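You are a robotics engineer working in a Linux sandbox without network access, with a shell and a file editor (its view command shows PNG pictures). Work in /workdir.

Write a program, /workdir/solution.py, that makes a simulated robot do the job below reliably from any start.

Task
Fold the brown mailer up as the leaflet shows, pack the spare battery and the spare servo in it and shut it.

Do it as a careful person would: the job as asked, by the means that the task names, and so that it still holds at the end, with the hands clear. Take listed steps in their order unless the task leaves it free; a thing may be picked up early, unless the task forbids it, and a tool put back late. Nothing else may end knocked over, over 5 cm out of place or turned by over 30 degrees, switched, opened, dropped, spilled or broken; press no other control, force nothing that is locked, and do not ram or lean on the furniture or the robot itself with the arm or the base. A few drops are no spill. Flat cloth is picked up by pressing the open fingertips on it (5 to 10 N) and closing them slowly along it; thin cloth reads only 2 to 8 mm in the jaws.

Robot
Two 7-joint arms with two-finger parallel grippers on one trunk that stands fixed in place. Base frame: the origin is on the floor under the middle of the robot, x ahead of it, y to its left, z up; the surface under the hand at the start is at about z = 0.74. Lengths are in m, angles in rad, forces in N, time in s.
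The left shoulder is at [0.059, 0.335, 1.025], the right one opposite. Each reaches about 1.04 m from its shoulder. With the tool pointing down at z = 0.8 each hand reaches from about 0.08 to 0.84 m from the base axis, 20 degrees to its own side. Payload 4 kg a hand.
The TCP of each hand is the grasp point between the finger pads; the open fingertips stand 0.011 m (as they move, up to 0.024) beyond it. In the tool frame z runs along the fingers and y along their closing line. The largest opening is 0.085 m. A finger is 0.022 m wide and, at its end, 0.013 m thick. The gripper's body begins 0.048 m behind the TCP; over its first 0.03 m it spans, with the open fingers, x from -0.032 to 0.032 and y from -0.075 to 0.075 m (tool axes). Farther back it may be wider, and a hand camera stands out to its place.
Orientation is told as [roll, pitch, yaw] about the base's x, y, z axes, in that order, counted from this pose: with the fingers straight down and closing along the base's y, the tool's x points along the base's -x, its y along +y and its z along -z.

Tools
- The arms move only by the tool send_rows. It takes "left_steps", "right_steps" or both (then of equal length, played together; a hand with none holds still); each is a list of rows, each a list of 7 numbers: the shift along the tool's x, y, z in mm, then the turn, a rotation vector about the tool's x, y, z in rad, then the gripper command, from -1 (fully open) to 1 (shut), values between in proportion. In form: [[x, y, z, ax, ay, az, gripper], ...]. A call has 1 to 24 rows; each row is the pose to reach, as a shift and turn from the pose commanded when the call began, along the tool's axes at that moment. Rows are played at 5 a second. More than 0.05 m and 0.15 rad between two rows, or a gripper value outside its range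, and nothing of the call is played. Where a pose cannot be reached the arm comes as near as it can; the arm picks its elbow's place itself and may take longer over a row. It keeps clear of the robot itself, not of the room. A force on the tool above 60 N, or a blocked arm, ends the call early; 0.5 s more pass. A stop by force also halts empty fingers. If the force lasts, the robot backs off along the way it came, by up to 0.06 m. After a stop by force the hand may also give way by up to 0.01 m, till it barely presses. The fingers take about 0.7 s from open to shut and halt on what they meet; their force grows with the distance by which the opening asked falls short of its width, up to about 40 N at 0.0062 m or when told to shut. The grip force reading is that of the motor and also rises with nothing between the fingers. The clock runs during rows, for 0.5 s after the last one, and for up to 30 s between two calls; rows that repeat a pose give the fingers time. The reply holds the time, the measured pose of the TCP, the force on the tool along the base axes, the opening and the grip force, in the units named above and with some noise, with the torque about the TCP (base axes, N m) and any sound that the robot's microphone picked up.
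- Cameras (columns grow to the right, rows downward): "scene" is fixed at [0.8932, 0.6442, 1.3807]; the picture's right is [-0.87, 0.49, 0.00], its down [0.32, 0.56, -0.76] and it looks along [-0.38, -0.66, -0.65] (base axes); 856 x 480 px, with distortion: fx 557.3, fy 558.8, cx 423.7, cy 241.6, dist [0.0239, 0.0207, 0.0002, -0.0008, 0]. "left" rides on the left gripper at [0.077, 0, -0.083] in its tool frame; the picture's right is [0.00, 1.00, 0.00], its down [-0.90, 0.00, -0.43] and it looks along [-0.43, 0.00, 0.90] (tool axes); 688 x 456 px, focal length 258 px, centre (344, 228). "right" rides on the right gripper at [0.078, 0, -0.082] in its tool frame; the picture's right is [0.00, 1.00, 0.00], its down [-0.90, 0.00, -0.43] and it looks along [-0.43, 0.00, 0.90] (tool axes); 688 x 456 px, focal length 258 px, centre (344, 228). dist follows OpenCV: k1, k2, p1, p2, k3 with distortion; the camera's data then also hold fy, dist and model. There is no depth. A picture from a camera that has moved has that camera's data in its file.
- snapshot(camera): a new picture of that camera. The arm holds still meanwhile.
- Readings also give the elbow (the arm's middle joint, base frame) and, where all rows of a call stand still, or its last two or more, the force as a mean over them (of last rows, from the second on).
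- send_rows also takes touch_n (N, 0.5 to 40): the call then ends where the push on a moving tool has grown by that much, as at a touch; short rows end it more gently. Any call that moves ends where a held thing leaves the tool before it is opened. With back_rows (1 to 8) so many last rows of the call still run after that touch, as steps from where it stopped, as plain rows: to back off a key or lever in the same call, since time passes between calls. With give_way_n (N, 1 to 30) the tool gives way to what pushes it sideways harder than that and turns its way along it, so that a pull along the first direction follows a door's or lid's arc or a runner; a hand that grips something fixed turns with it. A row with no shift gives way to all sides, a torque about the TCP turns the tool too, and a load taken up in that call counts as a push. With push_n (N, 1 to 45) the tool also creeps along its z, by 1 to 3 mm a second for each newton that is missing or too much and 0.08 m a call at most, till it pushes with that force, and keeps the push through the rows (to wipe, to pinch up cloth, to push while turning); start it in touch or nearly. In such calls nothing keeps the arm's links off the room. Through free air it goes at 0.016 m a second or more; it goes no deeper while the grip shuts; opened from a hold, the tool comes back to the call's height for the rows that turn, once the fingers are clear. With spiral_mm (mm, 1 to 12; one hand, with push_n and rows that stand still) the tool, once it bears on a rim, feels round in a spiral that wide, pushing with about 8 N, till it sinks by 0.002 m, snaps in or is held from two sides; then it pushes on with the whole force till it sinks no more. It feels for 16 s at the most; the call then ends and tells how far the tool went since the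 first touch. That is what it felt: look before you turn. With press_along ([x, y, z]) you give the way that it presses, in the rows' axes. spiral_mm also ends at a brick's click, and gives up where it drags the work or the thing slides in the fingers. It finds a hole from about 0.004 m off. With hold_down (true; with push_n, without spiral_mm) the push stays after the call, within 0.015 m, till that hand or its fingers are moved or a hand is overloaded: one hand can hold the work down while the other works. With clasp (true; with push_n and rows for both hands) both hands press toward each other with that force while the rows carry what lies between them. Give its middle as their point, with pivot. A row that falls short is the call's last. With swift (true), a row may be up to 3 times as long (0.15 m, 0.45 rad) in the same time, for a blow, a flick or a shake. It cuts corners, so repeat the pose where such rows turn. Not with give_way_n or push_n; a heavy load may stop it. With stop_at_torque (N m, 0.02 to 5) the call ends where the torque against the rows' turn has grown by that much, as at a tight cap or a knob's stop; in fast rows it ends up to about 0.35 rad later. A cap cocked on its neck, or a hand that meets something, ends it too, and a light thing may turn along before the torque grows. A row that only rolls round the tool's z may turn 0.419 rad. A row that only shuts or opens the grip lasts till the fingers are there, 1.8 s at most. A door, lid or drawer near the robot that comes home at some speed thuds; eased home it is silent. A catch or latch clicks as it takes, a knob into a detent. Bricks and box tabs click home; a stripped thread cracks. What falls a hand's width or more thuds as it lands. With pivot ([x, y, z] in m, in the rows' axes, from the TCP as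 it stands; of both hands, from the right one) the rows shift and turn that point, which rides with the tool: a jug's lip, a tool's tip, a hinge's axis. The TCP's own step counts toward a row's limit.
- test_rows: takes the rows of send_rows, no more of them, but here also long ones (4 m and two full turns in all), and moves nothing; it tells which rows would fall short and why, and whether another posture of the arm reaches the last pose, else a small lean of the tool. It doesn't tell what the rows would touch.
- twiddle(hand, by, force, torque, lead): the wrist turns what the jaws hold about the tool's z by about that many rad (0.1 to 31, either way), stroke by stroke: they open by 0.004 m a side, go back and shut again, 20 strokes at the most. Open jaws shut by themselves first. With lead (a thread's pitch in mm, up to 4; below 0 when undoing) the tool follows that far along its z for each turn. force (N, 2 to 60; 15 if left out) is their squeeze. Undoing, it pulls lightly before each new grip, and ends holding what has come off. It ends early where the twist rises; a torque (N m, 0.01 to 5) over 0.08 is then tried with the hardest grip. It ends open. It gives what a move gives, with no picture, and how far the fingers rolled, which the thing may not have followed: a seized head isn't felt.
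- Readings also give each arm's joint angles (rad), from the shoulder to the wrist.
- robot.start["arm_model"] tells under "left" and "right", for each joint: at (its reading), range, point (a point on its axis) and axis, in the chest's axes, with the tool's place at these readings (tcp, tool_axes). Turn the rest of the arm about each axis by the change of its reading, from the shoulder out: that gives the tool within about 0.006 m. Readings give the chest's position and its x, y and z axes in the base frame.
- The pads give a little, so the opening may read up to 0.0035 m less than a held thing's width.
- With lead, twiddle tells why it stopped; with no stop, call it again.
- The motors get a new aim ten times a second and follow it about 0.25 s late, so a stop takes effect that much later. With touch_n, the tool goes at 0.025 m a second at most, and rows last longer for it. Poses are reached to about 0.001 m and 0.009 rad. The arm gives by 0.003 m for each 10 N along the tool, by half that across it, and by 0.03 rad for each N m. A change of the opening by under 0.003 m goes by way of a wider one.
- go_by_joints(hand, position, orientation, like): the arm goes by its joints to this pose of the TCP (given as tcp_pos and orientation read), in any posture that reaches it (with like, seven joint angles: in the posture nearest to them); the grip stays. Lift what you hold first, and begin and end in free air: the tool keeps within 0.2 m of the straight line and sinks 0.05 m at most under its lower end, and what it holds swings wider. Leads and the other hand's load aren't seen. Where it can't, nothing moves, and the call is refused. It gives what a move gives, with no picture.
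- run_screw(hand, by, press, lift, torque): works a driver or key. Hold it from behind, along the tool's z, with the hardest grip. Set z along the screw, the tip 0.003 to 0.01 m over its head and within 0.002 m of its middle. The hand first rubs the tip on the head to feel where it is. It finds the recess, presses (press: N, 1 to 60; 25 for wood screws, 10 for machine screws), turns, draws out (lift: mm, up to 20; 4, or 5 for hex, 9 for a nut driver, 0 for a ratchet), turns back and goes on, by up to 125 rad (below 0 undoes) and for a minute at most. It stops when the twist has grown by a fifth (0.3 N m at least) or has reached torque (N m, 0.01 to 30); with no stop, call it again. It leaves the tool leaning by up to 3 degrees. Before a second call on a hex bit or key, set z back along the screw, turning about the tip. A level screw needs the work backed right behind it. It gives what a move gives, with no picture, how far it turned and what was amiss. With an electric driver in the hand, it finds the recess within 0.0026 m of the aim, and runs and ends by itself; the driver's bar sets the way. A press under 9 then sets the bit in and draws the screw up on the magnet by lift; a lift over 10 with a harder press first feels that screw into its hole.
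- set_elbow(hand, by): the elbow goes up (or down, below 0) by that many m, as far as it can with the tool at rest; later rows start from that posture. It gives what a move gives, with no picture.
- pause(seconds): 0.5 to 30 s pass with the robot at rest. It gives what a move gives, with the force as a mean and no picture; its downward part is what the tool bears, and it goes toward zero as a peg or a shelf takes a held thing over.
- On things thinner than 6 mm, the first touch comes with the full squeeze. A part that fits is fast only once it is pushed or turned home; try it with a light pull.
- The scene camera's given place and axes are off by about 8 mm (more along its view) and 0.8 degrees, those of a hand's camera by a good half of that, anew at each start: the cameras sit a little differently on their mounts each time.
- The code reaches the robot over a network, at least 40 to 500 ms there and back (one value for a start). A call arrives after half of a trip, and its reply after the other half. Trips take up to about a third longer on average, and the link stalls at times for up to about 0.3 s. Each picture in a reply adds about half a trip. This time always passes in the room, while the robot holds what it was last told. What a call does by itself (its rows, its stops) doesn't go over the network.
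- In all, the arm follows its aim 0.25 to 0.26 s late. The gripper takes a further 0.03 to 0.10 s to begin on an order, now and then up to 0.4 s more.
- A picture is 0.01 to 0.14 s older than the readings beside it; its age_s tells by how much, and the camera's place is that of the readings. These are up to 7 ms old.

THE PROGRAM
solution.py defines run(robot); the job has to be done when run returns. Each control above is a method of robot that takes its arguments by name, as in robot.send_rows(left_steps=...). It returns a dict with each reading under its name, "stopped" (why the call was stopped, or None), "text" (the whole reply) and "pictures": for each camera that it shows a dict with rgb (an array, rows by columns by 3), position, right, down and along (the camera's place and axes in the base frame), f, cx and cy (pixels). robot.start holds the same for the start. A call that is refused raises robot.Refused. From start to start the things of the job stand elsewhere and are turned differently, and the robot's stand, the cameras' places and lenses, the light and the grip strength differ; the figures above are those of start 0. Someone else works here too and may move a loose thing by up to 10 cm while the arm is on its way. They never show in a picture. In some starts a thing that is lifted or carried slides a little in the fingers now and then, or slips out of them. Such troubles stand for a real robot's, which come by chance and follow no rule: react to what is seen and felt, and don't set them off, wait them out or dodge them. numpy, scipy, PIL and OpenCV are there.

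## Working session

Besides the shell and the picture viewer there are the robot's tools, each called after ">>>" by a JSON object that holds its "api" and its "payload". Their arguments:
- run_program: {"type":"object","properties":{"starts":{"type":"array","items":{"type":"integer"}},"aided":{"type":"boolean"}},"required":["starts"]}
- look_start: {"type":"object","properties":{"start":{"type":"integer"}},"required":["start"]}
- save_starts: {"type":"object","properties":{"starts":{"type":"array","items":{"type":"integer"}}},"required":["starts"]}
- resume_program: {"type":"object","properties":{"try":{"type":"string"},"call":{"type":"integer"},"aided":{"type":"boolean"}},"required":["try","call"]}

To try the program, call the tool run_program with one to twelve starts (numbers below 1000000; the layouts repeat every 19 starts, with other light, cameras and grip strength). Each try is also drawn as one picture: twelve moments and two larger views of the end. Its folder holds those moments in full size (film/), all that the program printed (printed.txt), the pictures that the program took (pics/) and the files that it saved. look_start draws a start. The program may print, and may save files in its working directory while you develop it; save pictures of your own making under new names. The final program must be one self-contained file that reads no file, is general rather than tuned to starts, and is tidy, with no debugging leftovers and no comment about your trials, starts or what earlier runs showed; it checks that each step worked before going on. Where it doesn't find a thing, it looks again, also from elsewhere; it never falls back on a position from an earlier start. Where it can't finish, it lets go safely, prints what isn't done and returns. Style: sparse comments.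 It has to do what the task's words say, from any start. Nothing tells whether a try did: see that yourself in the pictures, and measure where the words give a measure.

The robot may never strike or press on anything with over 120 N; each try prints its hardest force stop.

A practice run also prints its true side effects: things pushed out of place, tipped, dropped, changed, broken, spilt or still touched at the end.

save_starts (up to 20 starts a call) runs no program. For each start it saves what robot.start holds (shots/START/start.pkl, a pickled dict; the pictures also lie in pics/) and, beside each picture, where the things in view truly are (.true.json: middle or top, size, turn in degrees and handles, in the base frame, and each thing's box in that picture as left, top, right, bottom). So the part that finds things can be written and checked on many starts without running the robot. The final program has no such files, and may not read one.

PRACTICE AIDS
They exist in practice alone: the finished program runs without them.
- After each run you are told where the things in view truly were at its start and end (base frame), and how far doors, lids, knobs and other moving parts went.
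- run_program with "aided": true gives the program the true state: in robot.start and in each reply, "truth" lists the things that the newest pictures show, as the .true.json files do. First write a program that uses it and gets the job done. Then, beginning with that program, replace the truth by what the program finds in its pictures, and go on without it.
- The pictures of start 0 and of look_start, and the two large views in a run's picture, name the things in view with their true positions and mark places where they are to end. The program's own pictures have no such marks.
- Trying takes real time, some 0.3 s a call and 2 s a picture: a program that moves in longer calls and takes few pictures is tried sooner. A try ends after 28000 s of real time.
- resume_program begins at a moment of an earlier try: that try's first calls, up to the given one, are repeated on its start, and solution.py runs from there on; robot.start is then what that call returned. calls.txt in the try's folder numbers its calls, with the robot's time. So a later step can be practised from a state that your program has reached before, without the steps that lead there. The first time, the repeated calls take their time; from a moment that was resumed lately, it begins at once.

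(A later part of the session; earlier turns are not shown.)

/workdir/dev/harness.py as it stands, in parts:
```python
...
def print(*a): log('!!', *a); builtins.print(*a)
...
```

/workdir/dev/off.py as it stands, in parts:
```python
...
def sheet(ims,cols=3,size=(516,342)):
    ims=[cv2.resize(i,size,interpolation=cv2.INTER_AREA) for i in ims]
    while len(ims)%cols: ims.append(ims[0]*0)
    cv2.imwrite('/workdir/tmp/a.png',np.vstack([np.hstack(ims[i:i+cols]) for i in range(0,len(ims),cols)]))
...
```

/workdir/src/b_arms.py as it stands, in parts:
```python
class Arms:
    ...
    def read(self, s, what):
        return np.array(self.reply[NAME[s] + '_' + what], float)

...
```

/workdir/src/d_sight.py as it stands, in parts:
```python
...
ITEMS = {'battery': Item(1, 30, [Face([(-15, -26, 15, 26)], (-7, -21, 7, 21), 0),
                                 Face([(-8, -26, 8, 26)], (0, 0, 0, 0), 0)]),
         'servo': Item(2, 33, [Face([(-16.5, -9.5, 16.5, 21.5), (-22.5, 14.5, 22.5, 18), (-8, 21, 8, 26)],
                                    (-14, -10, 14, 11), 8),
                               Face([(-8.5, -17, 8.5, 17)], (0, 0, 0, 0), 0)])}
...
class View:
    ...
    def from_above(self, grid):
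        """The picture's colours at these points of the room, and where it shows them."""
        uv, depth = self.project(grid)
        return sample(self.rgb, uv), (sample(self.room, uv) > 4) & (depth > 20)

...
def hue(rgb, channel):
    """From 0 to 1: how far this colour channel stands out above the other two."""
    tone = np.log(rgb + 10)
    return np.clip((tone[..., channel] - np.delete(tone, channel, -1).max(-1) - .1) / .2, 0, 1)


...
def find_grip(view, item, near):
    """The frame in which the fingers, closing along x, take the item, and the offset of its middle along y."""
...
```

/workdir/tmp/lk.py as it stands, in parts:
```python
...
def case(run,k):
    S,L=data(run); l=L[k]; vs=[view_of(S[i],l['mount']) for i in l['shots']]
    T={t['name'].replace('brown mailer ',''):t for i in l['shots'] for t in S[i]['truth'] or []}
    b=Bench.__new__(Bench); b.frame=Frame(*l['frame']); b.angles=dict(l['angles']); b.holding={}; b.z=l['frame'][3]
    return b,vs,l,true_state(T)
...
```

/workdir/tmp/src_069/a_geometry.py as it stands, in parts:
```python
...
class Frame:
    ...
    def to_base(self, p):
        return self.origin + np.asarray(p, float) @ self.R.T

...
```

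>>> {"api": "run_program", "payload": {"starts": [104,102,100,88], "aided": true}}

```text
start 104: the program ran to its end; ended at 1134 s after 487 calls; force stops 0; side effects: none; picture: runs/073_start104/film.png
truly, at the start (base frame, m): brown mailer middle [0.612, 0.101, 0.741], turned 156.0 degrees; spare battery middle [0.411, -0.047, 0.748], turned 98.0 degrees; brown mailer inside top [0.61, 0.097, 0.743], turned 156.0 degrees; spare servo middle [0.389, -0.161, 0.749], turned 123.0 degrees; brown mailer right front ear middle [0.555, 0.205, 0.741], turned to -0.0 degrees (shut 90.0, open 0.0); brown mailer right inner wall middle [0.463, 0.168, 0.741], turned to -0.0 degrees (shut 90.0, open 0.0); brown mailer right wall top middle [0.489, 0.156, 0.741], turned to -0.0 degrees (shut 90.0, open 0.0); brown mailer right outer wall middle [0.516, 0.144, 0.741], turned to -0.0 degrees (shut 90.0, open 0.0); brown mailer tuck flap middle [0.525, -0.093, 0.741], turned to -0.0 degrees (shut 90.0, open 0.0); brown mailer right back ear middle [0.496, 0.074, 0.741], turned to 0.0 degrees (shut 90.0, open 0.0); brown mailer front wall middle [0.642, 0.167, 0.741], turned to 0.0 degrees (shut 90.0, open 0.0); brown mailer right lid wing middle [0.474, 0.004, 0.741], turned to 0.0 degrees (shut 90.0, open 0.0); brown mailer lid middle [0.553, -0.031, 0.741], turned to -0.0 degrees (shut 90.0, open 0.0); brown mailer back wall middle [0.582, 0.034, 0.741], turned to -0.0 degrees (shut 90.0, open 0.0); brown mailer left lid wing middle [0.631, -0.067, 0.741], turned to 0.0 degrees (shut 90.0, open 0.0); red plug middle [0.446, -0.38, 0.746], turned -45.0 degrees
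truly, at the end (base frame, m): brown mailer middle [0.466, 0.019, 0.741], turned -87.0 degrees; brown mailer left wall top middle [0.462, 0.094, 0.794], turned to 94.0 degrees (shut 90.0, open 0.0); brown mailer right wall top middle [0.47, -0.056, 0.794], turned to 93.6 degrees (shut 90.0, open 0.0); brown mailer left outer wall middle [0.462, 0.098, 0.768], turned to 89.5 degrees (shut 90.0, open 0.0); brown mailer left lid wing middle [0.464, 0.084, 0.774], turned to 95.7 degrees (shut 90.0, open 0.0); brown mailer left inner wall middle [0.463, 0.09, 0.768], turned to 85.2 degrees (shut 90.0, open 0.0); brown mailer right outer wall middle [0.47, -0.059, 0.768], turned to 89.5 degrees (shut 90.0, open 0.0); brown mailer right lid wing middle [0.47, -0.046, 0.774], turned to 96.6 degrees (shut 90.0, open 0.0); brown mailer right inner wall middle [0.47, -0.052, 0.768], turned to 85.6 degrees (shut 90.0, open 0.0); brown mailer lid middle [0.466, 0.019, 0.793], turned to 90.9 degrees (shut 90.0, open 0.0); brown mailer front wall middle [0.419, 0.017, 0.768], turned to 89.0 degrees (shut 90.0, open 0.0); brown mailer back wall middle [0.512, 0.021, 0.768], turned to 91.4 degrees (shut 90.0, open 0.0); red plug middle [0.446, -0.38, 0.746], turned -45.0 degrees; yellow plug middle [0.489, -0.42, 0.746], turned -45.0 degrees; blue plug middle [0.531, -0.463, 0.746], turned -45.0 degrees; mailer leaflet middle [0.818, -0.234, 0.873], turned -139.0 degrees
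truly, parts that move: brown mailer right front ear turns from 90 (shut) to 0 (open) degrees: -0 at the start, -20.5 to 166.7 on the way, 89.4 at the end; brown mailer right inner wall turns from 90 (shut) to 0 (open) degrees: -0 at the start, -0 to 110.5 on the way, 85.6 at the end; brown mailer right wall top turns from 90 (shut) to 0 (open) degrees: -0 at the start, -0 to 98 on the way, 93.6 at the end; brown mailer right outer wall turns from 90 (shut) to 0 (open) degrees: -0 at the start, -0.2 to 90.7 on the way, 89.5 at the end; brown mailer tuck flap turns from 90 (shut) to 0 (open) degrees: -0 at the start, -32.7 to 102.1 on the way, 88.6 at the end; brown mailer right back ear turns from 90 (shut) to 0 (open) degrees: 0 at the start, 0 to 155.3 on the way, 89.4 at the end; brown mailer front wall turns from 90 (shut) to 0 (open) degrees: 0 at the start, 0 to 143.5 on the way, 89 at the end; brown mailer right lid wing turns from 90 (shut) to 0 (open) degrees: 0 at the start, 0 to 164.2 on the way, 96.6 at the end
packing the servo: the servo does not lie well in the box
packing the servo: a finger came down on the servo

start 102: the program ran to its end; ended at 884 s after 415 calls; force stops 0; side effects: none; picture: runs/073_start102/film.png
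truly, at the start (base frame, m): brown mailer middle [0.376, 0.136, 0.741], turned -69.0 degrees; spare battery middle [0.322, -0.161, 0.748], turned -138.0 degrees; brown mailer inside top [0.379, 0.137, 0.743], turned -69.0 degrees; spare servo middle [0.356, -0.077, 0.749], turned 158.0 degrees; brown mailer left lid wing middle [0.481, 0.267, 0.741], turned to 0.0 degrees (shut 90.0, open 0.0); brown mailer lid middle [0.511, 0.187, 0.741], turned to -0.0 degrees (shut 90.0, open 0.0); brown mailer tuck flap middle [0.574, 0.21, 0.741], turned to -0.0 degrees (shut 90.0, open 0.0); brown mailer left back ear middle [0.409, 0.25, 0.741], turned to 0.0 degrees (shut 90.0, open 0.0); brown mailer back wall middle [0.444, 0.161, 0.741], turned to -0.0 degrees (shut 90.0, open 0.0); brown mailer right lid wing middle [0.541, 0.106, 0.741], turned to 0.0 degrees (shut 90.0, open 0.0); brown mailer left outer wall middle [0.339, 0.234, 0.741], turned to -0.0 degrees (shut 90.0, open 0.0); brown mailer left wall top middle [0.328, 0.262, 0.741], turned to -0.0 degrees (shut 90.0, open 0.0); brown mailer right back ear middle [0.476, 0.072, 0.741], turned to 0.0 degrees (shut 90.0, open 0.0); brown mailer left inner wall middle [0.318, 0.289, 0.741], turned to -0.0 degrees (shut 90.0, open 0.0); brown mailer left front ear middle [0.275, 0.199, 0.741], turned to -0.0 degrees (shut 90.0, open 0.0); brown mailer right outer wall middle [0.413, 0.037, 0.741], turned to -0.0 degrees (shut 90.0, open 0.0)
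truly, at the end (base frame, m): brown mailer middle [0.462, 0.017, 0.741], turned -89.0 degrees; brown mailer left wall top middle [0.46, 0.092, 0.794], turned to 94.0 degrees (shut 90.0, open 0.0); brown mailer right wall top middle [0.463, -0.058, 0.794], turned to 93.8 degrees (shut 90.0, open 0.0); brown mailer left outer wall middle [0.46, 0.096, 0.768], turned to 89.5 degrees (shut 90.0, open 0.0); brown mailer right outer wall middle [0.463, -0.061, 0.768], turned to 89.5 degrees (shut 90.0, open 0.0); brown mailer left lid wing middle [0.461, 0.082, 0.774], turned to 97.0 degrees (shut 90.0, open 0.0); brown mailer left inner wall middle [0.46, 0.089, 0.768], turned to 85.2 degrees (shut 90.0, open 0.0); brown mailer right lid wing middle [0.464, -0.048, 0.774], turned to 96.0 degrees (shut 90.0, open 0.0); brown mailer right inner wall middle [0.463, -0.054, 0.768], turned to 85.4 degrees (shut 90.0, open 0.0); brown mailer lid middle [0.462, 0.017, 0.793], turned to 90.9 degrees (shut 90.0, open 0.0); brown mailer front wall middle [0.415, 0.016, 0.768], turned to 89.0 degrees (shut 90.0, open 0.0); brown mailer back wall middle [0.508, 0.018, 0.768], turned to 91.4 degrees (shut 90.0, open 0.0); red plug middle [0.634, -0.353, 0.746], turned 0.0 degrees; mailer leaflet middle [0.749, 0.036, 0.873], turned -94.0 degrees; yellow plug middle [0.693, -0.351, 0.746], turned 0.0 degrees; plug-in relay middle [0.398, 0.567, 0.755], turned -97.0 degrees
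truly, parts that move: brown mailer left lid wing turns from 90 (shut) to 0 (open) degrees: 0 at the start, 0 to 164 on the way, 97 at the end; brown mailer lid turns from 90 (shut) to 0 (open) degrees: -0 at the start, -3.2 to 91.5 on the way, 90.9 at the end; brown mailer tuck flap turns from 90 (shut) to 0 (open) degrees: -0 at the start, -34 to 103.9 on the way, 88.6 at the end; brown mailer left back ear turns from 90 (shut) to 0 (open) degrees: 0 at the start, -0.2 to 157.9 on the way, 89.4 at the end; brown mailer back wall turns from 90 (shut) to 0 (open) degrees: -0 at the start, -0.1 to 133.8 on the way, 91.4 at the end; brown mailer right lid wing turns from 90 (shut) to 0 (open) degrees: 0 at the start, 0 to 164.1 on the way, 96 at the end; brown mailer left outer wall turns from 90 (shut) to 0 (open) degrees: -0 at the start, -0.2 to 90.6 on the way, 89.5 at the end; brown mailer left wall top turns from 90 (shut) to 0 (open) degrees: -0 at the start, -0 to 94.3 on the way, 94 at the end

start 100: the program ran to its end; ended at 1122 s after 442 calls; force stops 0; side effects: none; picture: runs/073_start100/film.png
truly, at the start (base frame, m): brown mailer middle [0.46, 0.119, 0.741], turned 46.0 degrees; spare battery middle [0.513, -0.066, 0.748], turned -126.0 degrees; brown mailer inside top [0.457, 0.122, 0.743], turned 46.0 degrees; spare servo middle [0.374, -0.11, 0.749], turned -179.0 degrees; brown mailer right inner wall middle [0.574, 0.236, 0.741], turned to -0.0 degrees (shut 90.0, open 0.0); brown mailer right wall top middle [0.554, 0.216, 0.741], turned to -0.0 degrees (shut 90.0, open 0.0); brown mailer right back ear middle [0.475, 0.237, 0.741], turned to 0.0 degrees (shut 90.0, open 0.0); brown mailer right outer wall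 middle [0.533, 0.194, 0.741], turned to -0.0 degrees (shut 90.0, open 0.0); brown mailer right lid wing middle [0.416, 0.281, 0.741], turned to 0.0 degrees (shut 90.0, open 0.0); brown mailer right front ear middle [0.577, 0.137, 0.741], turned to -0.0 degrees (shut 90.0, open 0.0); brown mailer back wall middle [0.407, 0.17, 0.741], turned to -0.0 degrees (shut 90.0, open 0.0); brown mailer lid middle [0.356, 0.22, 0.741], turned to -0.0 degrees (shut 90.0, open 0.0); brown mailer tuck flap middle [0.308, 0.267, 0.741], turned to -0.0 degrees (shut 90.0, open 0.0); brown mailer front wall middle [0.512, 0.068, 0.741], turned to 0.0 degrees (shut 90.0, open 0.0); brown mailer left front ear middle [0.445, 0.001, 0.741], turned to -0.0 degrees (shut 90.0, open 0.0); plug-in relay middle [0.448, 0.567, 0.755], turned -97.0 degrees
truly, at the end (base frame, m): brown mailer left wall top middle [0.456, 0.09, 0.794], turned to 94.0 degrees (shut 90.0, open 0.0); brown mailer right wall top middle [0.456, -0.06, 0.794], turned to 93.7 degrees (shut 90.0, open 0.0); brown mailer left outer wall middle [0.456, 0.094, 0.768], turned to 89.5 degrees (shut 90.0, open 0.0); brown mailer left lid wing middle [0.456, 0.08, 0.775], turned to 97.6 degrees (shut 90.0, open 0.0); brown mailer right outer wall middle [0.456, -0.063, 0.768], turned to 89.5 degrees (shut 90.0, open 0.0); brown mailer left inner wall middle [0.456, 0.087, 0.768], turned to 85.2 degrees (shut 90.0, open 0.0); brown mailer right lid wing middle [0.456, -0.05, 0.775], turned to 95.0 degrees (shut 90.0, open 0.0); brown mailer right inner wall middle [0.456, -0.056, 0.768], turned to 85.5 degrees (shut 90.0, open 0.0); brown mailer lid middle [0.456, 0.015, 0.794], turned to 89.7 degrees (shut 90.0, open 0.0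); brown mailer tuck flap middle [0.412, 0.015, 0.77], turned to 89.9 degrees (shut 90.0, open 0.0); brown mailer front wall middle [0.409, 0.015, 0.768], turned to 89.0 degrees (shut 90.0, open 0.0); brown mailer back wall middle [0.502, 0.015, 0.768], turned to 91.4 degrees (shut 90.0, open 0.0); red plug middle [0.684, -0.353, 0.746], turned 0.0 degrees; push-on knob middle [0.378, 0.567, 0.748], turned -94.0 degrees; plug-in relay middle [0.448, 0.567, 0.755], turned -97.0 degrees
truly, parts that move: brown mailer right inner wall turns from 90 (shut) to 0 (open) degrees: -0 at the start, -0 to 109.9 on the way, 85.5 at the end; brown mailer right wall top turns from 90 (shut) to 0 (open) degrees: -0 at the start, -0.5 to 98 on the way, 93.7 at the end; brown mailer right back ear turns from 90 (shut) to 0 (open) degrees: 0 at the start, 0 to 153.5 on the way, 89.4 at the end; brown mailer right outer wall turns from 90 (shut) to 0 (open) degrees: -0 at the start, -4.9 to 90.5 on the way, 89.5 at the end; brown mailer right lid wing turns from 90 (shut) to 0 (open) degrees: 0 at the start, 0 to 161.4 on the way, 95 at the end; brown mailer right front ear turns from 90 (shut) to 0 (open) degrees: -0 at the start, -19.7 to 160.3 on the way, 89.4 at the end; brown mailer back wall turns from 90 (shut) to 0 (open) degrees: -0 at the start, -0.1 to 134.5 on the way, 91.4 at the end; brown mailer lid turns from 90 (shut) to 0 (open) degrees: -0 at the start, -3.9 to 90.6 on the way, 89.7 at the end

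start 88: the program ran to its end; ended at 1041 s after 420 calls; force stops 0; side effects: none; picture: runs/073_start88/film.png
truly, at the start (base frame, m): brown mailer middle [0.492, 0.153, 0.741], turned -64.0 degrees; spare battery middle [0.541, -0.124, 0.748], turned -129.0 degrees; brown mailer inside top [0.496, 0.155, 0.743], turned -64.0 degrees; spare servo middle [0.386, -0.077, 0.749], turned -43.0 degrees; brown mailer left back ear middle [0.514, 0.27, 0.741], turned to 0.0 degrees (shut 90.0, open 0.0); brown mailer left lid wing middle [0.583, 0.295, 0.741], turned to 0.0 degrees (shut 90.0, open 0.0); brown mailer left inner wall middle [0.419, 0.3, 0.741], turned to -0.0 degrees (shut 90.0, open 0.0); brown mailer left wall top middle [0.432, 0.274, 0.741], turned to -0.0 degrees (shut 90.0, open 0.0); brown mailer left outer wall middle [0.445, 0.247, 0.741], turned to -0.0 degrees (shut 90.0, open 0.0); brown mailer lid middle [0.621, 0.218, 0.741], turned to -0.0 degrees (shut 90.0, open 0.0); brown mailer back wall middle [0.558, 0.186, 0.741], turned to -0.0 degrees (shut 90.0, open 0.0); brown mailer tuck flap middle [0.682, 0.248, 0.741], turned to -0.0 degrees (shut 90.0, open 0.0); brown mailer right inner wall middle [0.565, 0.007, 0.741], turned to -0.0 degrees (shut 90.0, open 0.0); brown mailer left front ear middle [0.386, 0.206, 0.741], turned to -0.0 degrees (shut 90.0, open 0.0); red plug middle [0.684, -0.353, 0.746], turned 0.0 degrees; plug-in relay middle [0.448, 0.567, 0.755], turned -97.0 degrees
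truly, at the end (base frame, m): brown mailer left wall top middle [0.467, 0.093, 0.794], turned to 94.0 degrees (shut 90.0, open 0.0); brown mailer right wall top middle [0.472, -0.057, 0.794], turned to 93.6 degrees (shut 90.0, open 0.0); brown mailer left outer wall middle [0.467, 0.096, 0.768], turned to 89.5 degrees (shut 90.0, open 0.0); brown mailer right outer wall middle [0.472, -0.061, 0.768], turned to 89.5 degrees (shut 90.0, open 0.0); brown mailer left lid wing middle [0.468, 0.082, 0.774], turned to 97.0 degrees (shut 90.0, open 0.0); brown mailer right lid wing middle [0.473, -0.047, 0.774], turned to 95.4 degrees (shut 90.0, open 0.0); brown mailer left inner wall middle [0.467, 0.089, 0.768], turned to 85.2 degrees (shut 90.0, open 0.0); brown mailer right inner wall middle [0.472, -0.054, 0.768], turned to 85.6 degrees (shut 90.0, open 0.0); brown mailer lid middle [0.47, 0.018, 0.793], turned to 90.9 degrees (shut 90.0, open 0.0); brown mailer front wall middle [0.423, 0.016, 0.768], turned to 89.0 degrees (shut 90.0, open 0.0); brown mailer back wall middle [0.515, 0.019, 0.768], turned to 91.4 degrees (shut 90.0, open 0.0); red plug middle [0.684, -0.353, 0.746], turned 0.0 degrees; push-on knob middle [0.378, 0.567, 0.748], turned -94.0 degrees; plug-in relay middle [0.448, 0.567, 0.755], turned -97.0 degrees; yellow plug middle [0.743, -0.351, 0.746], turned 0.0 degrees
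truly, parts that move: brown mailer left back ear turns from 90 (shut) to 0 (open) degrees: 0 at the start, 0 to 158.5 on the way, 89.4 at the end; brown mailer left lid wing turns from 90 (shut) to 0 (open) degrees: 0 at the start, 0 to 163.6 on the way, 97 at the end; brown mailer left inner wall turns from 90 (shut) to 0 (open) degrees: -0 at the start, -0 to 110.1 on the way, 85.2 at the end; brown mailer left wall top turns from 90 (shut) to 0 (open) degrees: -0 at the start, -0 to 94.8 on the way, 94 at the end; brown mailer left outer wall turns from 90 (shut) to 0 (open) degrees: -0 at the start, -0 to 90.7 on the way, 89.5 at the end; brown mailer lid turns from 90 (shut) to 0 (open) degrees: -0 at the start, -4.3 to 91.5 on the way, 90.9 at the end; brown mailer back wall turns from 90 (shut) to 0 (open) degrees: -0 at the start, -0 to 133.8 on the way, 91.4 at the end; brown mailer tuck flap turns from 90 (shut) to 0 (open) degrees: -0 at the start, -33.5 to 105.2 on the way, 88.6 at the end
```

```bash
cd /workdir; grep -E '^!!|^END|aim rms|pick|peer' runs/073_*/log.txt | cut -c1-220; grep -c 'aim off' runs/073_*/log.txt; grep -A40 '== 11' runs/073_start104/log.txt | cut -c1-230
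```

```text
runs/073_start100/log.txt:  pick servo right (array([-0.6,  1. ,  2.8]), -179.0, 0)
runs/073_start100/log.txt:  picked gap 35.2
runs/073_start100/log.txt:  pick battery right (array([0. , 0. , 3.8]), -126.0, 0)
runs/073_start100/log.txt:  picked gap 30.0
runs/073_start100/log.txt:  pick battery right (array([0. , 0. , 3.8]), -126.0, 0)
runs/073_start100/log.txt:  picked gap 29.9
runs/073_start100/log.txt:  look55 n=338 peer_in:1512  (456 17 -91) err 0.7 0.3 0.1 | FR=90 BA=88 TU=5 rT=94 lFE=89 lBE=89[97] lO=90 lT=94 lI=85
runs/073_start100/log.txt:  peer battery True {'battery': np.float64(-27.141043326455613)} [-27.1   8.6  15. ] (array([-27.9,   8.6,  11.2]), np.float64(89.92011291495317), 0)
runs/073_start100/log.txt:  pick servo right (array([-0.6,  1. ,  2.8]), -176.0, 0)
runs/073_start100/log.txt:  picked gap 35.2
runs/073_start100/log.txt:  look58 n=360 peer_in:1512  (456 17 -91) err 0.3 0.3 0.1 | FR=90 BA=88 TU=5 rT=94 lFE=89 lBE=89[97] lO=90 lT=94 lI=85
runs/073_start100/log.txt:  peer servo True {'battery': np.float64(-27.141043326455613), 'servo': np.float64(24.25717819843251)} [24.3 10.4 15. ] (array([24.4, 11.4, 12.2]), np.float64(-1.091184514517522), 0)
runs/073_start100/log.txt:  aim rms [1.57, 1.3, 1.44] 128
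runs/073_start100/log.txt:END DONE t=1119 FR=89 BA=91 LI=90 TU=90 rFE=89 rBE=89 rO=90 rT=94 rI=86 rW=95 lFE=90 lBE=89 lO=90 lT=94 lI=85 lW=98
runs/073_start102/log.txt:  pick battery right (array([0. , 1. , 3.9]), -138.0, 0)
runs/073_start102/log.txt:  picked gap 30.1
runs/073_start102/log.txt:  pick servo left (array([1.1, 2.5, 2.9]), 158.0, 0)
runs/073_start102/log.txt:  picked gap 35.1
runs/073_start102/log.txt:  pick battery right (array([0. , 0. , 3.9]), -93.0, 0)
runs/073_start102/log.txt:  picked gap 29.8
runs/073_start102/log.txt:  look49 n=313 peer_in:1512  (458 19 -90) err 0.1 0.2 -0.2 | FR=90 BA=88 TU=5 rT=94 lFE=89 lBE=89 lO=90 lT=94 lI=85
runs/073_start102/log.txt:  peer battery True {'battery': np.float64(-26.024668604915554)} [-26.    8.9  15. ] (array([-26.2,   9. ,  11.1]), np.float64(89.15767215624135), 0)
runs/073_start102/log.txt:  pick servo left (array([0.5, 1.4, 2.9]), 159.0, 0)
runs/073_start102/log.txt:  picked gap 35.5
runs/073_start102/log.txt:     set_elbow left peer_in:1510 [  70.   41.   49.   79.  -31.   74. -111.] [  56.   36.   21.   78.  -13.   69. -124.] 
runs/073_start102/log.txt:  look52 n=335 peer_in:1512  (458 19 -90) err -0.6 -0.2 -0.4 | FR=90 BA=88 TU=4 rFE=89 rBE=89 rO=90 rT=94 rI=85 lT=94
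runs/073_start102/log.txt:  peer servo True {'battery': np.float64(-26.024668604915554), 'servo': np.float64(26.53546968721644)} [26.5  7.2 15. ] (array([27.6,  5.7, 12.1]), np.float64(179.37011090286825), 0)
runs/073_start102/log.txt:  aim rms [0.59, 0.58, 0.61] 115
runs/073_start102/log.txt:END DONE t=883 FR=89 BA=91 LI=91 TU=88 rFE=89 rBE=89 rO=90 rT=94 rI=85 rW=96 lFE=89 lBE=89 lO=90 lT=94 lI=85 lW=97
runs/073_start104/log.txt:  pick servo right (array([1.3, 0.6, 2.9]), 123.0, 0)
runs/073_start104/log.txt:  picked gap 35.1
runs/073_start104/log.txt:  pick battery left (array([0. , 0. , 3.9]), 98.0, 0)
runs/073_start104/log.txt:  picked gap 29.9
runs/073_start104/log.txt:  pick servo right (array([-1.6,  1.3,  2.9]), -147.0, 0)
runs/073_start104/log.txt:  picked gap 35.2
runs/073_start104/log.txt:  pick battery left (array([0. , 0. , 3.9]), 99.0, 0)
runs/073_start104/log.txt:  picked gap 30.0
runs/073_start104/log.txt:     set_elbow left peer_in:1510 [  69.   41.   48.   79.  -30.   73. -109.] [  54.   36.   19.   78.  -12.   68. -123.] 
runs/073_start104/log.txt:  look55 n=351 peer_in:1512  (464 19 -90) err -0.3 -0.2 -0.3 | FR=90 BA=88 TU=5 rFE=89 rBE=89 rO=90 rT=94 rI=85 lT=94
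runs/073_start104/log.txt:  peer battery True {'battery': np.float64(25.952058184120027)} [26.   8.2 15. ] (array([26.6,  9.1, 11.1]), np.float64(89.34007982972622), 0)
runs/073_start104/log.txt:  pick servo right (array([-1.6,  1.3,  2.9]), -148.0, 0)
runs/073_start104/log.txt:  picked gap 35.1
runs/073_start104/log.txt:     set_elbow right peer_in:1510 [  70.   45.   49.   72.  -33.   78. -113.] [  57.   40.   21.   71.  -14.   72. -127.] 
runs/073_start104/log.txt:  look58 n=374 peer_in:1512  (464 19 -90) err -0.2 -0.2 -0.2 | FR=90 BA=88 TU=5 rT=94 lFE=89 lBE=89 lO=90 lT=94 lI=85
runs/073_start104/log.txt:  peer servo False {'battery': np.float64(25.952058184120027)} [-26.3   7.5  15. ] (array([-26.4,   9.6,  12.1]), np.float64(0.16959058291519113), 0)
runs/073_start104/log.txt:!! packing the servo: the servo does not lie well in the box
runs/073_start104/log.txt:  look60 n=382 peer_in:1512  (464 19 -90) err -0.1 -0.2 -0.2 | FR=90 BA=88 TU=5 rT=94 lFE=89 lBE=89 lO=90 lT=94 lI=85
runs/073_start104/log.txt:  peer servo False {'battery': np.float64(25.952058184120027)} [-26.4   7.5  15. ] (array([-26.5,   9.6,  12.1]), np.float64(0.20778723949212008), 0)
runs/073_start104/log.txt:  pick servo left (array([-2. ,  0.6, -0.1]), -90.0, 0)
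runs/073_start104/log.txt:!! packing the servo: a finger came down on the servo
runs/073_start104/log.txt:  look63 n=405 peer_in:1512  (464 19 -90) err 0.3 -0.3 0.2 | FR=90 BA=88 TU=5 rFE=89 rBE=89 rO=90 rT=94 rI=85 lT=94
runs/073_start104/log.txt:  peer servo True {'battery': np.float64(25.952058184120027), 'servo': np.float64(-26.547799827172234)} [-26.5   9.1  15. ] (array([-26.9,  10.1,  12.1]), np.float64(-0.2124433953507605), 0)
runs/073_start104/log.txt:  aim rms [1.04, 0.83, 1.04] 153
runs/073_start104/log.txt:END DONE t=1132 FR=89 BA=91 LI=91 TU=88 rFE=89 rBE=89 rO=90 rT=94 rI=86 rW=97 lFE=89 lBE=89 lO=90 lT=94 lI=85 lW=96
runs/073_start88/log.txt:  pick battery right (array([0., 0., 4.]), -129.0, 0)
runs/073_start88/log.txt:  picked gap 29.7
runs/073_start88/log.txt:  pick servo right (array([-0.6, -2.1,  3. ]), -43.0, 0)
runs/073_start88/log.txt:  picked gap 35.4
runs/073_start88/log.txt:  pick battery right (array([0., 0., 4.]), -129.0, 0)
runs/073_start88/log.txt:  picked gap 29.9
runs/073_start88/log.txt:     set_elbow right peer_in:1510 [  68.   43.   42.   72.  -28.   75. -115.] [  55.   39.   17.   71.  -11.   71. -127.] 
runs/073_start88/log.txt:  look49 n=316 peer_in:1512  (462 20 -89) err 1.6 0.6 0.4 | FR=90 BA=88 TU=5 rT=94 lFE=89 lBE=89[98] lO=90 lT=95 lI=85
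runs/073_start88/log.txt:  peer battery True {'battery': np.float64(-25.796647829833134)} [-25.8   8.6  15. ] (array([-26.4,   8.6,  11. ]), np.float64(89.59911412538605), 0)
runs/073_start88/log.txt:  pick servo right (array([-0.6, -1.1,  3. ]), -42.0, 0)
runs/073_start88/log.txt:  picked gap 35.3
runs/073_start88/log.txt:  look52 n=339 peer_in:1512  (464 20 -89) err 1.1 1.1 0.4 | FR=90 BA=87 TU=4 rT=94 lFE=89 lBE=89[98] lO=90 lT=95 lI=85
runs/073_start88/log.txt:  peer servo True {'battery': np.float64(-25.796647829833134), 'servo': np.float64(28.192084251619903)} [28.2  7.3 15. ] (array([28.7,  6. , 12. ]), np.float64(178.56089400792234), 0)
runs/073_start88/log.txt:  aim rms [1.27, 1.42, 1.66] 116
runs/073_start88/log.txt:END DONE t=1038 FR=89 BA=91 LI=91 TU=88 rFE=89 rBE=89 rO=90 rT=94 rI=86 rW=95 lFE=89 lBE=89 lO=90 lT=94 lI=85 lW=97
runs/073_start100/log.txt:9
runs/073_start102/log.txt:0
runs/073_start104/log.txt:0
runs/073_start88/log.txt:6
== 11 packing the servo['servo'] call 349 t=793
  look56 n=356 overview:1031  (464 19 -90) err -0.0 -0.8 -0.1 | TU=5 rBE=89 rO=90 rT=94 rI=85 lBE=89 lO=90 lT=94 lI=85
  items servo [ 547. -322.  749.] m[341.2  84.1] yaw -58 tilt 0 err 2
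  pick servo right (array([-1.6,  1.3,  2.9]), -148.0, 0)
  picked gap 35.1
  look57 n=366 pack:1495  (464 19 -90) err 0.4 -0.5 -0.2 | FR=90 BA=88 TU=5 rFE=89 rBE=89 rO=90 rT=94 rI=85
     set_elbow right peer_in:1510 [  70.   45.   49.   72.  -33.   78. -113.] [  57.   40.   21.   71.  -14.   72. -127.] 
  look58 n=374 peer_in:1512  (464 19 -90) err -0.2 -0.2 -0.2 | FR=90 BA=88 TU=5 rT=94 lFE=89 lBE=89 lO=90 lT=94 lI=85
  peer servo False {'battery': np.float64(25.952058184120027)} [-26.3   7.5  15. ] (array([-26.4,   9.6,  12.1]), np.float64(0.16959058291519113), 0)
!! packing the servo: the servo does not lie well in the box
  look59 n=380 overview:1031  (464 19 -90) err 0.2 -0.9 -0.1 | TU=5 rBE=89 rO=90 rT=94 rI=85 lBE=89 lO=90 lT=94 lI=85
  look60 n=382 peer_in:1512  (464 19 -90) err -0.1 -0.2 -0.2 | FR=90 BA=88 TU=5 rT=94 lFE=89 lBE=89 lO=90 lT=94 lI=85
  peer servo False {'battery': np.float64(25.952058184120027)} [-26.4   7.5  15. ] (array([-26.5,   9.6,  12.1]), np.float64(0.20778723949212008), 0)
  look61 n=387 overview:1031  (464 19 -90) err -0.0 -0.8 -0.1 | TU=5 rBE=89 rO=90 rT=94 rI=85 lBE=89 lO=90 lT=94 lI=85
  items servo [474.  46. 752.] m[-26.6  10.4] yaw 0 tilt 0 err 3
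  pick servo left (array([-2. ,  0.6, -0.1]), -90.0, 0)
!! packing the servo: a finger came down on the servo
  look62 n=403 overview:1031  (464 19 -90) err 0.1 -0.6 -0.2 | TU=5 rBE=89 rO=90 rT=94 rI=85 lBE=89 lO=90 lT=94 lI=85
  look63 n=405 peer_in:1512  (464 19 -90) err 0.3 -0.3 0.2 | FR=90 BA=88 TU=5 rFE=89 rBE=89 rO=90 rT=94 rI=85 lT=94
  peer servo True {'battery': np.float64(25.952058184120027), 'servo': np.float64(-26.547799827172234)} [-26.5   9.1  15. ] (array([-26.9,  10.1,  12.1]), np.float64(-0.2124433953507605), 0)
== 12 folding the left wing[-1] call 404 t=912
  look64 n=408 hold_rim:1144  (464 19 -90) err -0.5 -0.7 0.2 | FR=90 BA=88 rFE=89 rBE=89 rO=90 rT=94 rI=85 lT=94
  look65 n=412 hold_rim:1148  (464 20 -90) err -0.2 -0.0 0.2 | FR=90 BA=88 rFE=91 rBE=90 rO=90 rT=94 rI=85 lT=94
  look66 n=420 fold_wing:1537  (468 21 -90) err -0.9 0.8 -0.5 | FR=90 BA=91 rFE=91 rBE=91 rO=90 rT=94 rI=85 lT=94 ?lW=96
== 13 folding the tuck[] call 418 t=955
  look67 n=425 hold_rim:1144  (463 20 -91) err 1.1 1.1 0.9 | FR=90 BA=91 rT=94 lFE=89 lBE=89 lO=90 lT=94 lI=85 lW=96
  look68 n=429 hold_rim:1148  (463 20 -91) err 1.3 0.5 0.6 | FR=90 BA=91 rT=94 lFE=90 lBE=90 lO=90 lT=94 lI=85 lW=96
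  look69 n=435 inspect:1040  (466 19 -90) err -0.3 0.3 -0.2 | FR=90 BA=90 ?TU=55 rT=94 rI=85 lFE=90 lBE=90 lO=90 lT=94 lI=85 lW=96
== 14 folding the right wing[1] call 433 t=992
  look70 n=438 hold_rim:1142  (466 19 -90) err 0.2 -1.1 -0.8 | FR=90 BA=90 TU=55 rT=94 lFE=90 lBE=90 lO=90 lT=94 lI=85 lW=96
  look71 n=446 fold_wing:1537  (467 18 -91) err 1.3 0.2 0.5 | FR=90 BA=91 TU=55 rT=94 ?rW=97 lFE=90 lBE=90 lO=90 lT=94 lI=85 lW=96
== 15 shutting the lid[] call 444 t=1025
  look72 n=449 hold_rim:1142  (467 18 -91) err 0.1 -0.1 0.3 | FR=90 BA=91 TU=55 rT=94 rW=97 lFE=90 lBE=90 lO=90 lT=94 lI=85 lW=96
     n=454 shut_lid:1572 r[ 0. -1.  5.] g57 l[-1.  1. 33.] g0  
  look73 n=463 inspect:1040  (466 19 -89) err -0.6 0.6 0.5 | rFE=89 rBE=89 rO=90 rT=94 rI=86 rW=97 lFE=89 lBE=89 lO=90 lT=94 lI=85 lW=96
== 16 squaring the box[] call 461 t=1078
     set_elbow right hold_rim:1144 [ -8.  56. -65.  81.  39.  59.  36.] [  1.  45. -40.  81.  13.  51.  55.] 
  look74 n=468 hold_rim:1144  (466 19 -89) err 1.6 -0.0 0.1 | FR=88 BA=91 LI=92 TU=88 rBE=89 rT=94 lFE=89 lBE=89 lO=90 lT=94 lI=85 lW=96
  look75 n=472 hold_rim:1148  (466 19 -89) err 1.8 -0.6 -0.1 | FR=88 BA=91 LI=92 TU=88 rBE=89 rT=94 lFE=90 lBE=90 lO=90 lT=94 lI=85 lW=96
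  look76 n=477 hold_rim:1142  (467 18 -89) err 1.3 -0.2 -0.3 | FR=88 BA=91 LI=91 TU=88 rFE=89 rT=94 lFE=90 lBE=90 lO=90 lT=94 lI=85 lW=96
  look77 n=486 inspect:1040  (466 19 -87) err -0.3 0.6 0.2 | rFE=89 rBE=89 rO=90 rT=94 rI=86 rW=97 lFE=89 lBE=89 lO=90 lT=94 lI=85 lW=96
```

View /workdir/runs/073_start104/film.png

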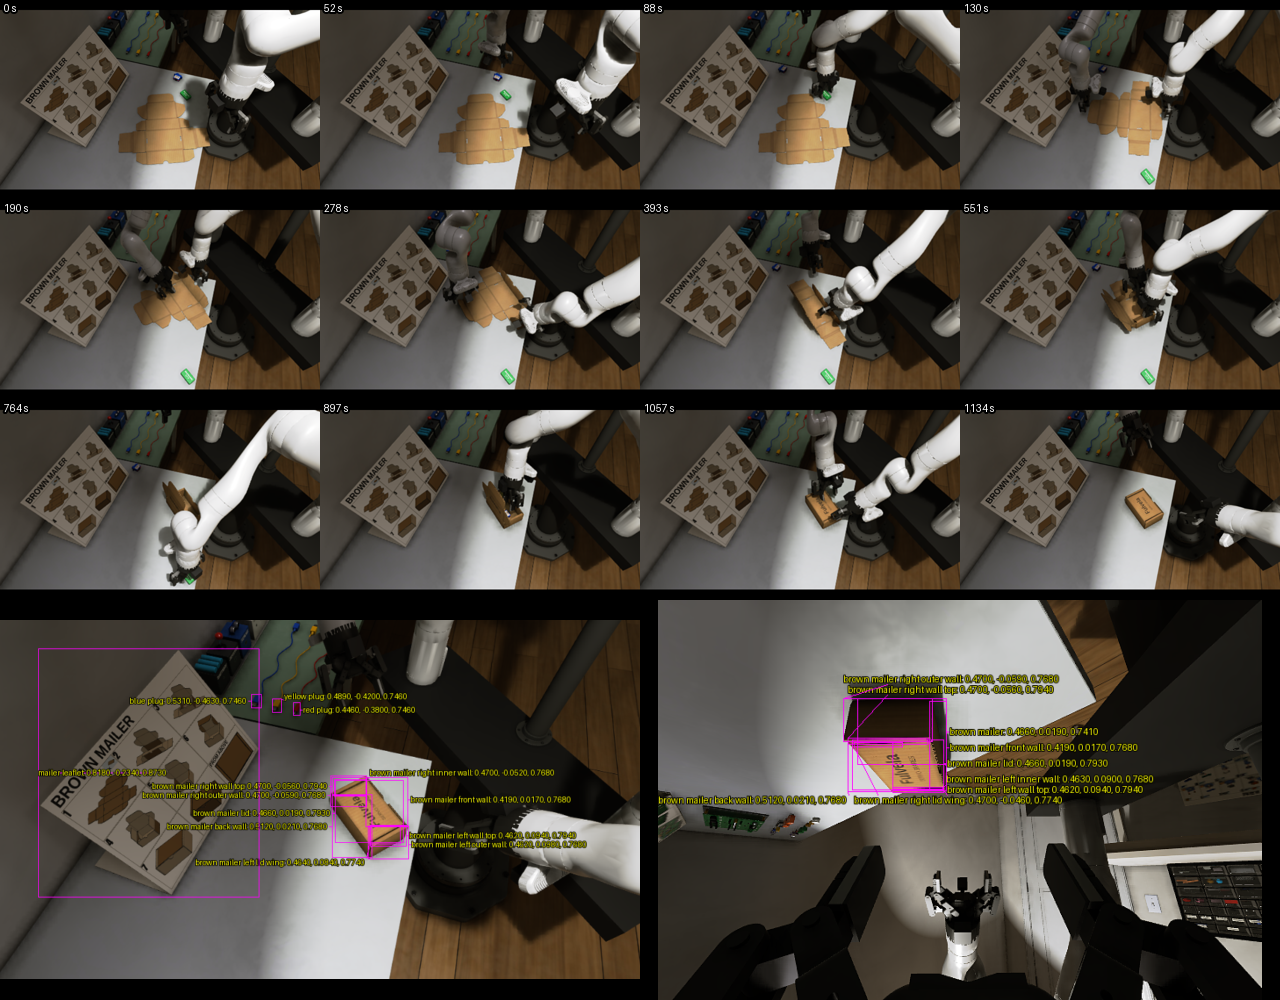

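```bash
cd /workdir; cat tmp/lk.py; cat dev/probe.py; ls runs/073_start104/pics | tail -50 | tr '\n' ' '
```

```text
"lk.py RUN look..: overlay of truth/estimate on the views of these looks"
exec(open('/workdir/dev/off.py').read()); src=open('/workdir/dev/harness.py').read(); exec(src[:src.index('OVERRIDE =')])
import functools
@functools.lru_cache(None)
def data(run): return load(run),pickle.load(open(glob.glob('/workdir/runs/'+run)[0]+'/looks.pkl','rb'))
def case(run,k):
    S,L=data(run); l=L[k]; vs=[view_of(S[i],l['mount']) for i in l['shots']]
    T={t['name'].replace('brown mailer ',''):t for i in l['shots'] for t in S[i]['truth'] or []}
    b=Bench.__new__(Bench); b.frame=Frame(*l['frame']); b.angles=dict(l['angles']); b.holding={}; b.z=l['frame'][3]
    return b,vs,l,true_state(T)
if __name__=='__main__':
    ims=[]
    for a in sys.argv[1:]:
        run,k=a.split(':'); b,vs,l,(F,A)=case(run,int(k))
        try: b.locate(vs,l['unsure'])
        except Failed as e: print(e)
        print(a,l['where'],{short(k):(round(b.angles[k]),A.get(k)) for k in l['unsure']})
        ims+=[overlay(v,b.frame,b.angles) for v in vs]
    sheet(ims,2,(688,456)) if len(ims)<=4 else sheet(ims,4,(430,285))
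import builtins, pickle, time
np.set_printoptions(precision=1, suppress=True, linewidth=200)
def log(*a, **k):
    with open('log.txt', 'a') as f: builtins.print(*a, file=f, **k)
class Spy:
    "dev only: records replies, truth and the hands' poses per picture"
    def __init__(s, robot): s.r = robot; s.start = robot.start; s.Refused = robot.Refused; s.last = robot.start; s.shots = []; s.T = {}; s.n = 0; s.moved = 0; s.tag = ''; s.note(robot.start)
    def note(s, r):
        for t in r.get('truth') or []: s.T[t['name'].replace('brown mailer ', '')] = dict(t, at=s.last['clock'])
    def __getattr__(s, name):
        def call(**kw):
            r = getattr(s.r, name)(**kw); s.n += 1
            if name == 'snapshot':
                s.note(r); cam = kw['camera']
                s.shots.append(dict(cam=cam, n=s.n, tag=s.tag, truth=r.get('truth'), pic={k: v for k, v in r['pictures'][cam].items() if k != 'rgb'},
                                    reply={k: v for k, v in s.last.items() if k not in ('pictures', 'text', 'truth', 'arm_model')}))
                pickle.dump(s.shots, open('shots.pkl', 'wb'))
            else:
                s.last = r; s.moved = s.n if name == "send_rows" else s.moved
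                open('replies.txt', 'a').write('--- %d %s %s %s\n%s\n' % (s.n, s.tag, name, {k: (len(v) if k.endswith('steps') else v) for k, v in kw.items()}, r['text']))
            return r
        return call
471_right.json 471_right.png 472_left.json 472_left.png 476_right.json 476_right.png 477_left.json 477_left.png 480_right.json 480_right.png 481_left.json 481_left.png 486_right.json 486_right.png 487_left.json 487_left.png 490_right.json 490_right.png 491_left.json 491_left.png 498_right.json 498_right.png 499_left.json 499_left.png 501_right.json 501_right.png 502_left.json 502_left.png 516_right.json 516_right.png 517_left.json 517_left.png 521_right.json 521_right.png 522_left.json 522_left.png 525_right.json 525_right.png 526_left.json 526_left.png 530_right.json 530_right.png 531_left.json 531_left.png 540_right.json 540_right.png 541_left.json 541_left.png 542_scene.json 542_scene.png 
```

```bash
cd /workdir; cat dev/off.py; cat > tmp/pi.py <<'E'
exec(open('/workdir/tmp/lk.py').read().split("if __name__")[0])
ims=[]
for a in sys.argv[1:]:
    run,k,item=a.split(':'); b,vs,l,(F,A)=case(run,int(k)); v=vs[0]
    near=b.frame.to_base((0,0,15)); u=np.arange(-70,71.)
    grid = near + np.stack([*np.meshgrid(u, u), np.full((len(u), len(u)), 3)], -1)
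    rgb,shown=v.from_above(grid); c=hue(rgb,ITEMS[item].channel)*shown
    print(a, find_grip(v,item,near))
    ims+=[np.clip(v.rgb*2,0,255).astype('u1'), cv2.resize(np.hstack([np.clip(rgb*3,0,255),np.dstack([c*255]*3)]).astype('u1'),(688,344),interpolation=cv2.INTER_NEAREST)]
sheet(ims,2,(688,400))
E
python3 tmp/pi.py 073_start104:58:servo 073_start104:63:servo
```

```text
import glob,pickle,json,os,sys,time
for f in sorted(glob.glob('/workdir/src/*.py')): exec(compile(open(f).read(),f,'exec'))
np.set_printoptions(precision=1,suppress=True,linewidth=200)
def pose_of(reply,s):
    a=Arms.__new__(Arms); a.reply=reply; return a.pose(s)
def load(run):
    d=glob.glob('/workdir/runs/'+run)[0]; S=pickle.load(open(d+'/shots.pkl','rb')); fs=[f for f in sorted(glob.glob(d+'/pics/*.png'),key=lambda f:int(os.path.basename(f).split('_')[0])) if not os.path.basename(f).startswith('000')]
    for s,f in zip(S,fs[-len(S):]): s['file']=f; assert s['cam'] in f
    return S
def view_of(s,mounts):
    side=RIGHT if s['cam']=='right' else LEFT
    return View(dict(s['pic'],rgb=cv2.imread(s['file'])[...,::-1]),side,mounts[side],[pose_of(s['reply'],k) for k in SIDES])
def overlay(v,F,ang,k=1):
    im=cv2.resize(np.ascontiguousarray((255*(v.rgb[...,::-1]/255)**.8).astype('u1')),None,fx=k,fy=k); im[cv2.resize(v.room,None,fx=k,fy=k)==0,0]=120
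    p,a,o,free,uv,n=v.edges(F,ang)
    for q,f in zip(uv,free): cv2.circle(im,tuple(np.round((q+.5)*k-.5).astype(int)),1,(0,255,0) if f else (255,0,255),-1)
    return im
def sheet(ims,cols=3,size=(516,342)):
    ims=[cv2.resize(i,size,interpolation=cv2.INTER_AREA) for i in ims]
    while len(ims)%cols: ims.append(ims[0]*0)
    cv2.imwrite('/workdir/tmp/a.png',np.vstack([np.hstack(ims[i:i+cols]) for i in range(0,len(ims),cols)]))
def thing(T,n): return next((t for t in T if t['name']==n),None)
073_start104:58:servo None
073_start104:63:servo (<__main__.Frame object at 0x7fded6639e00>, 8)
```

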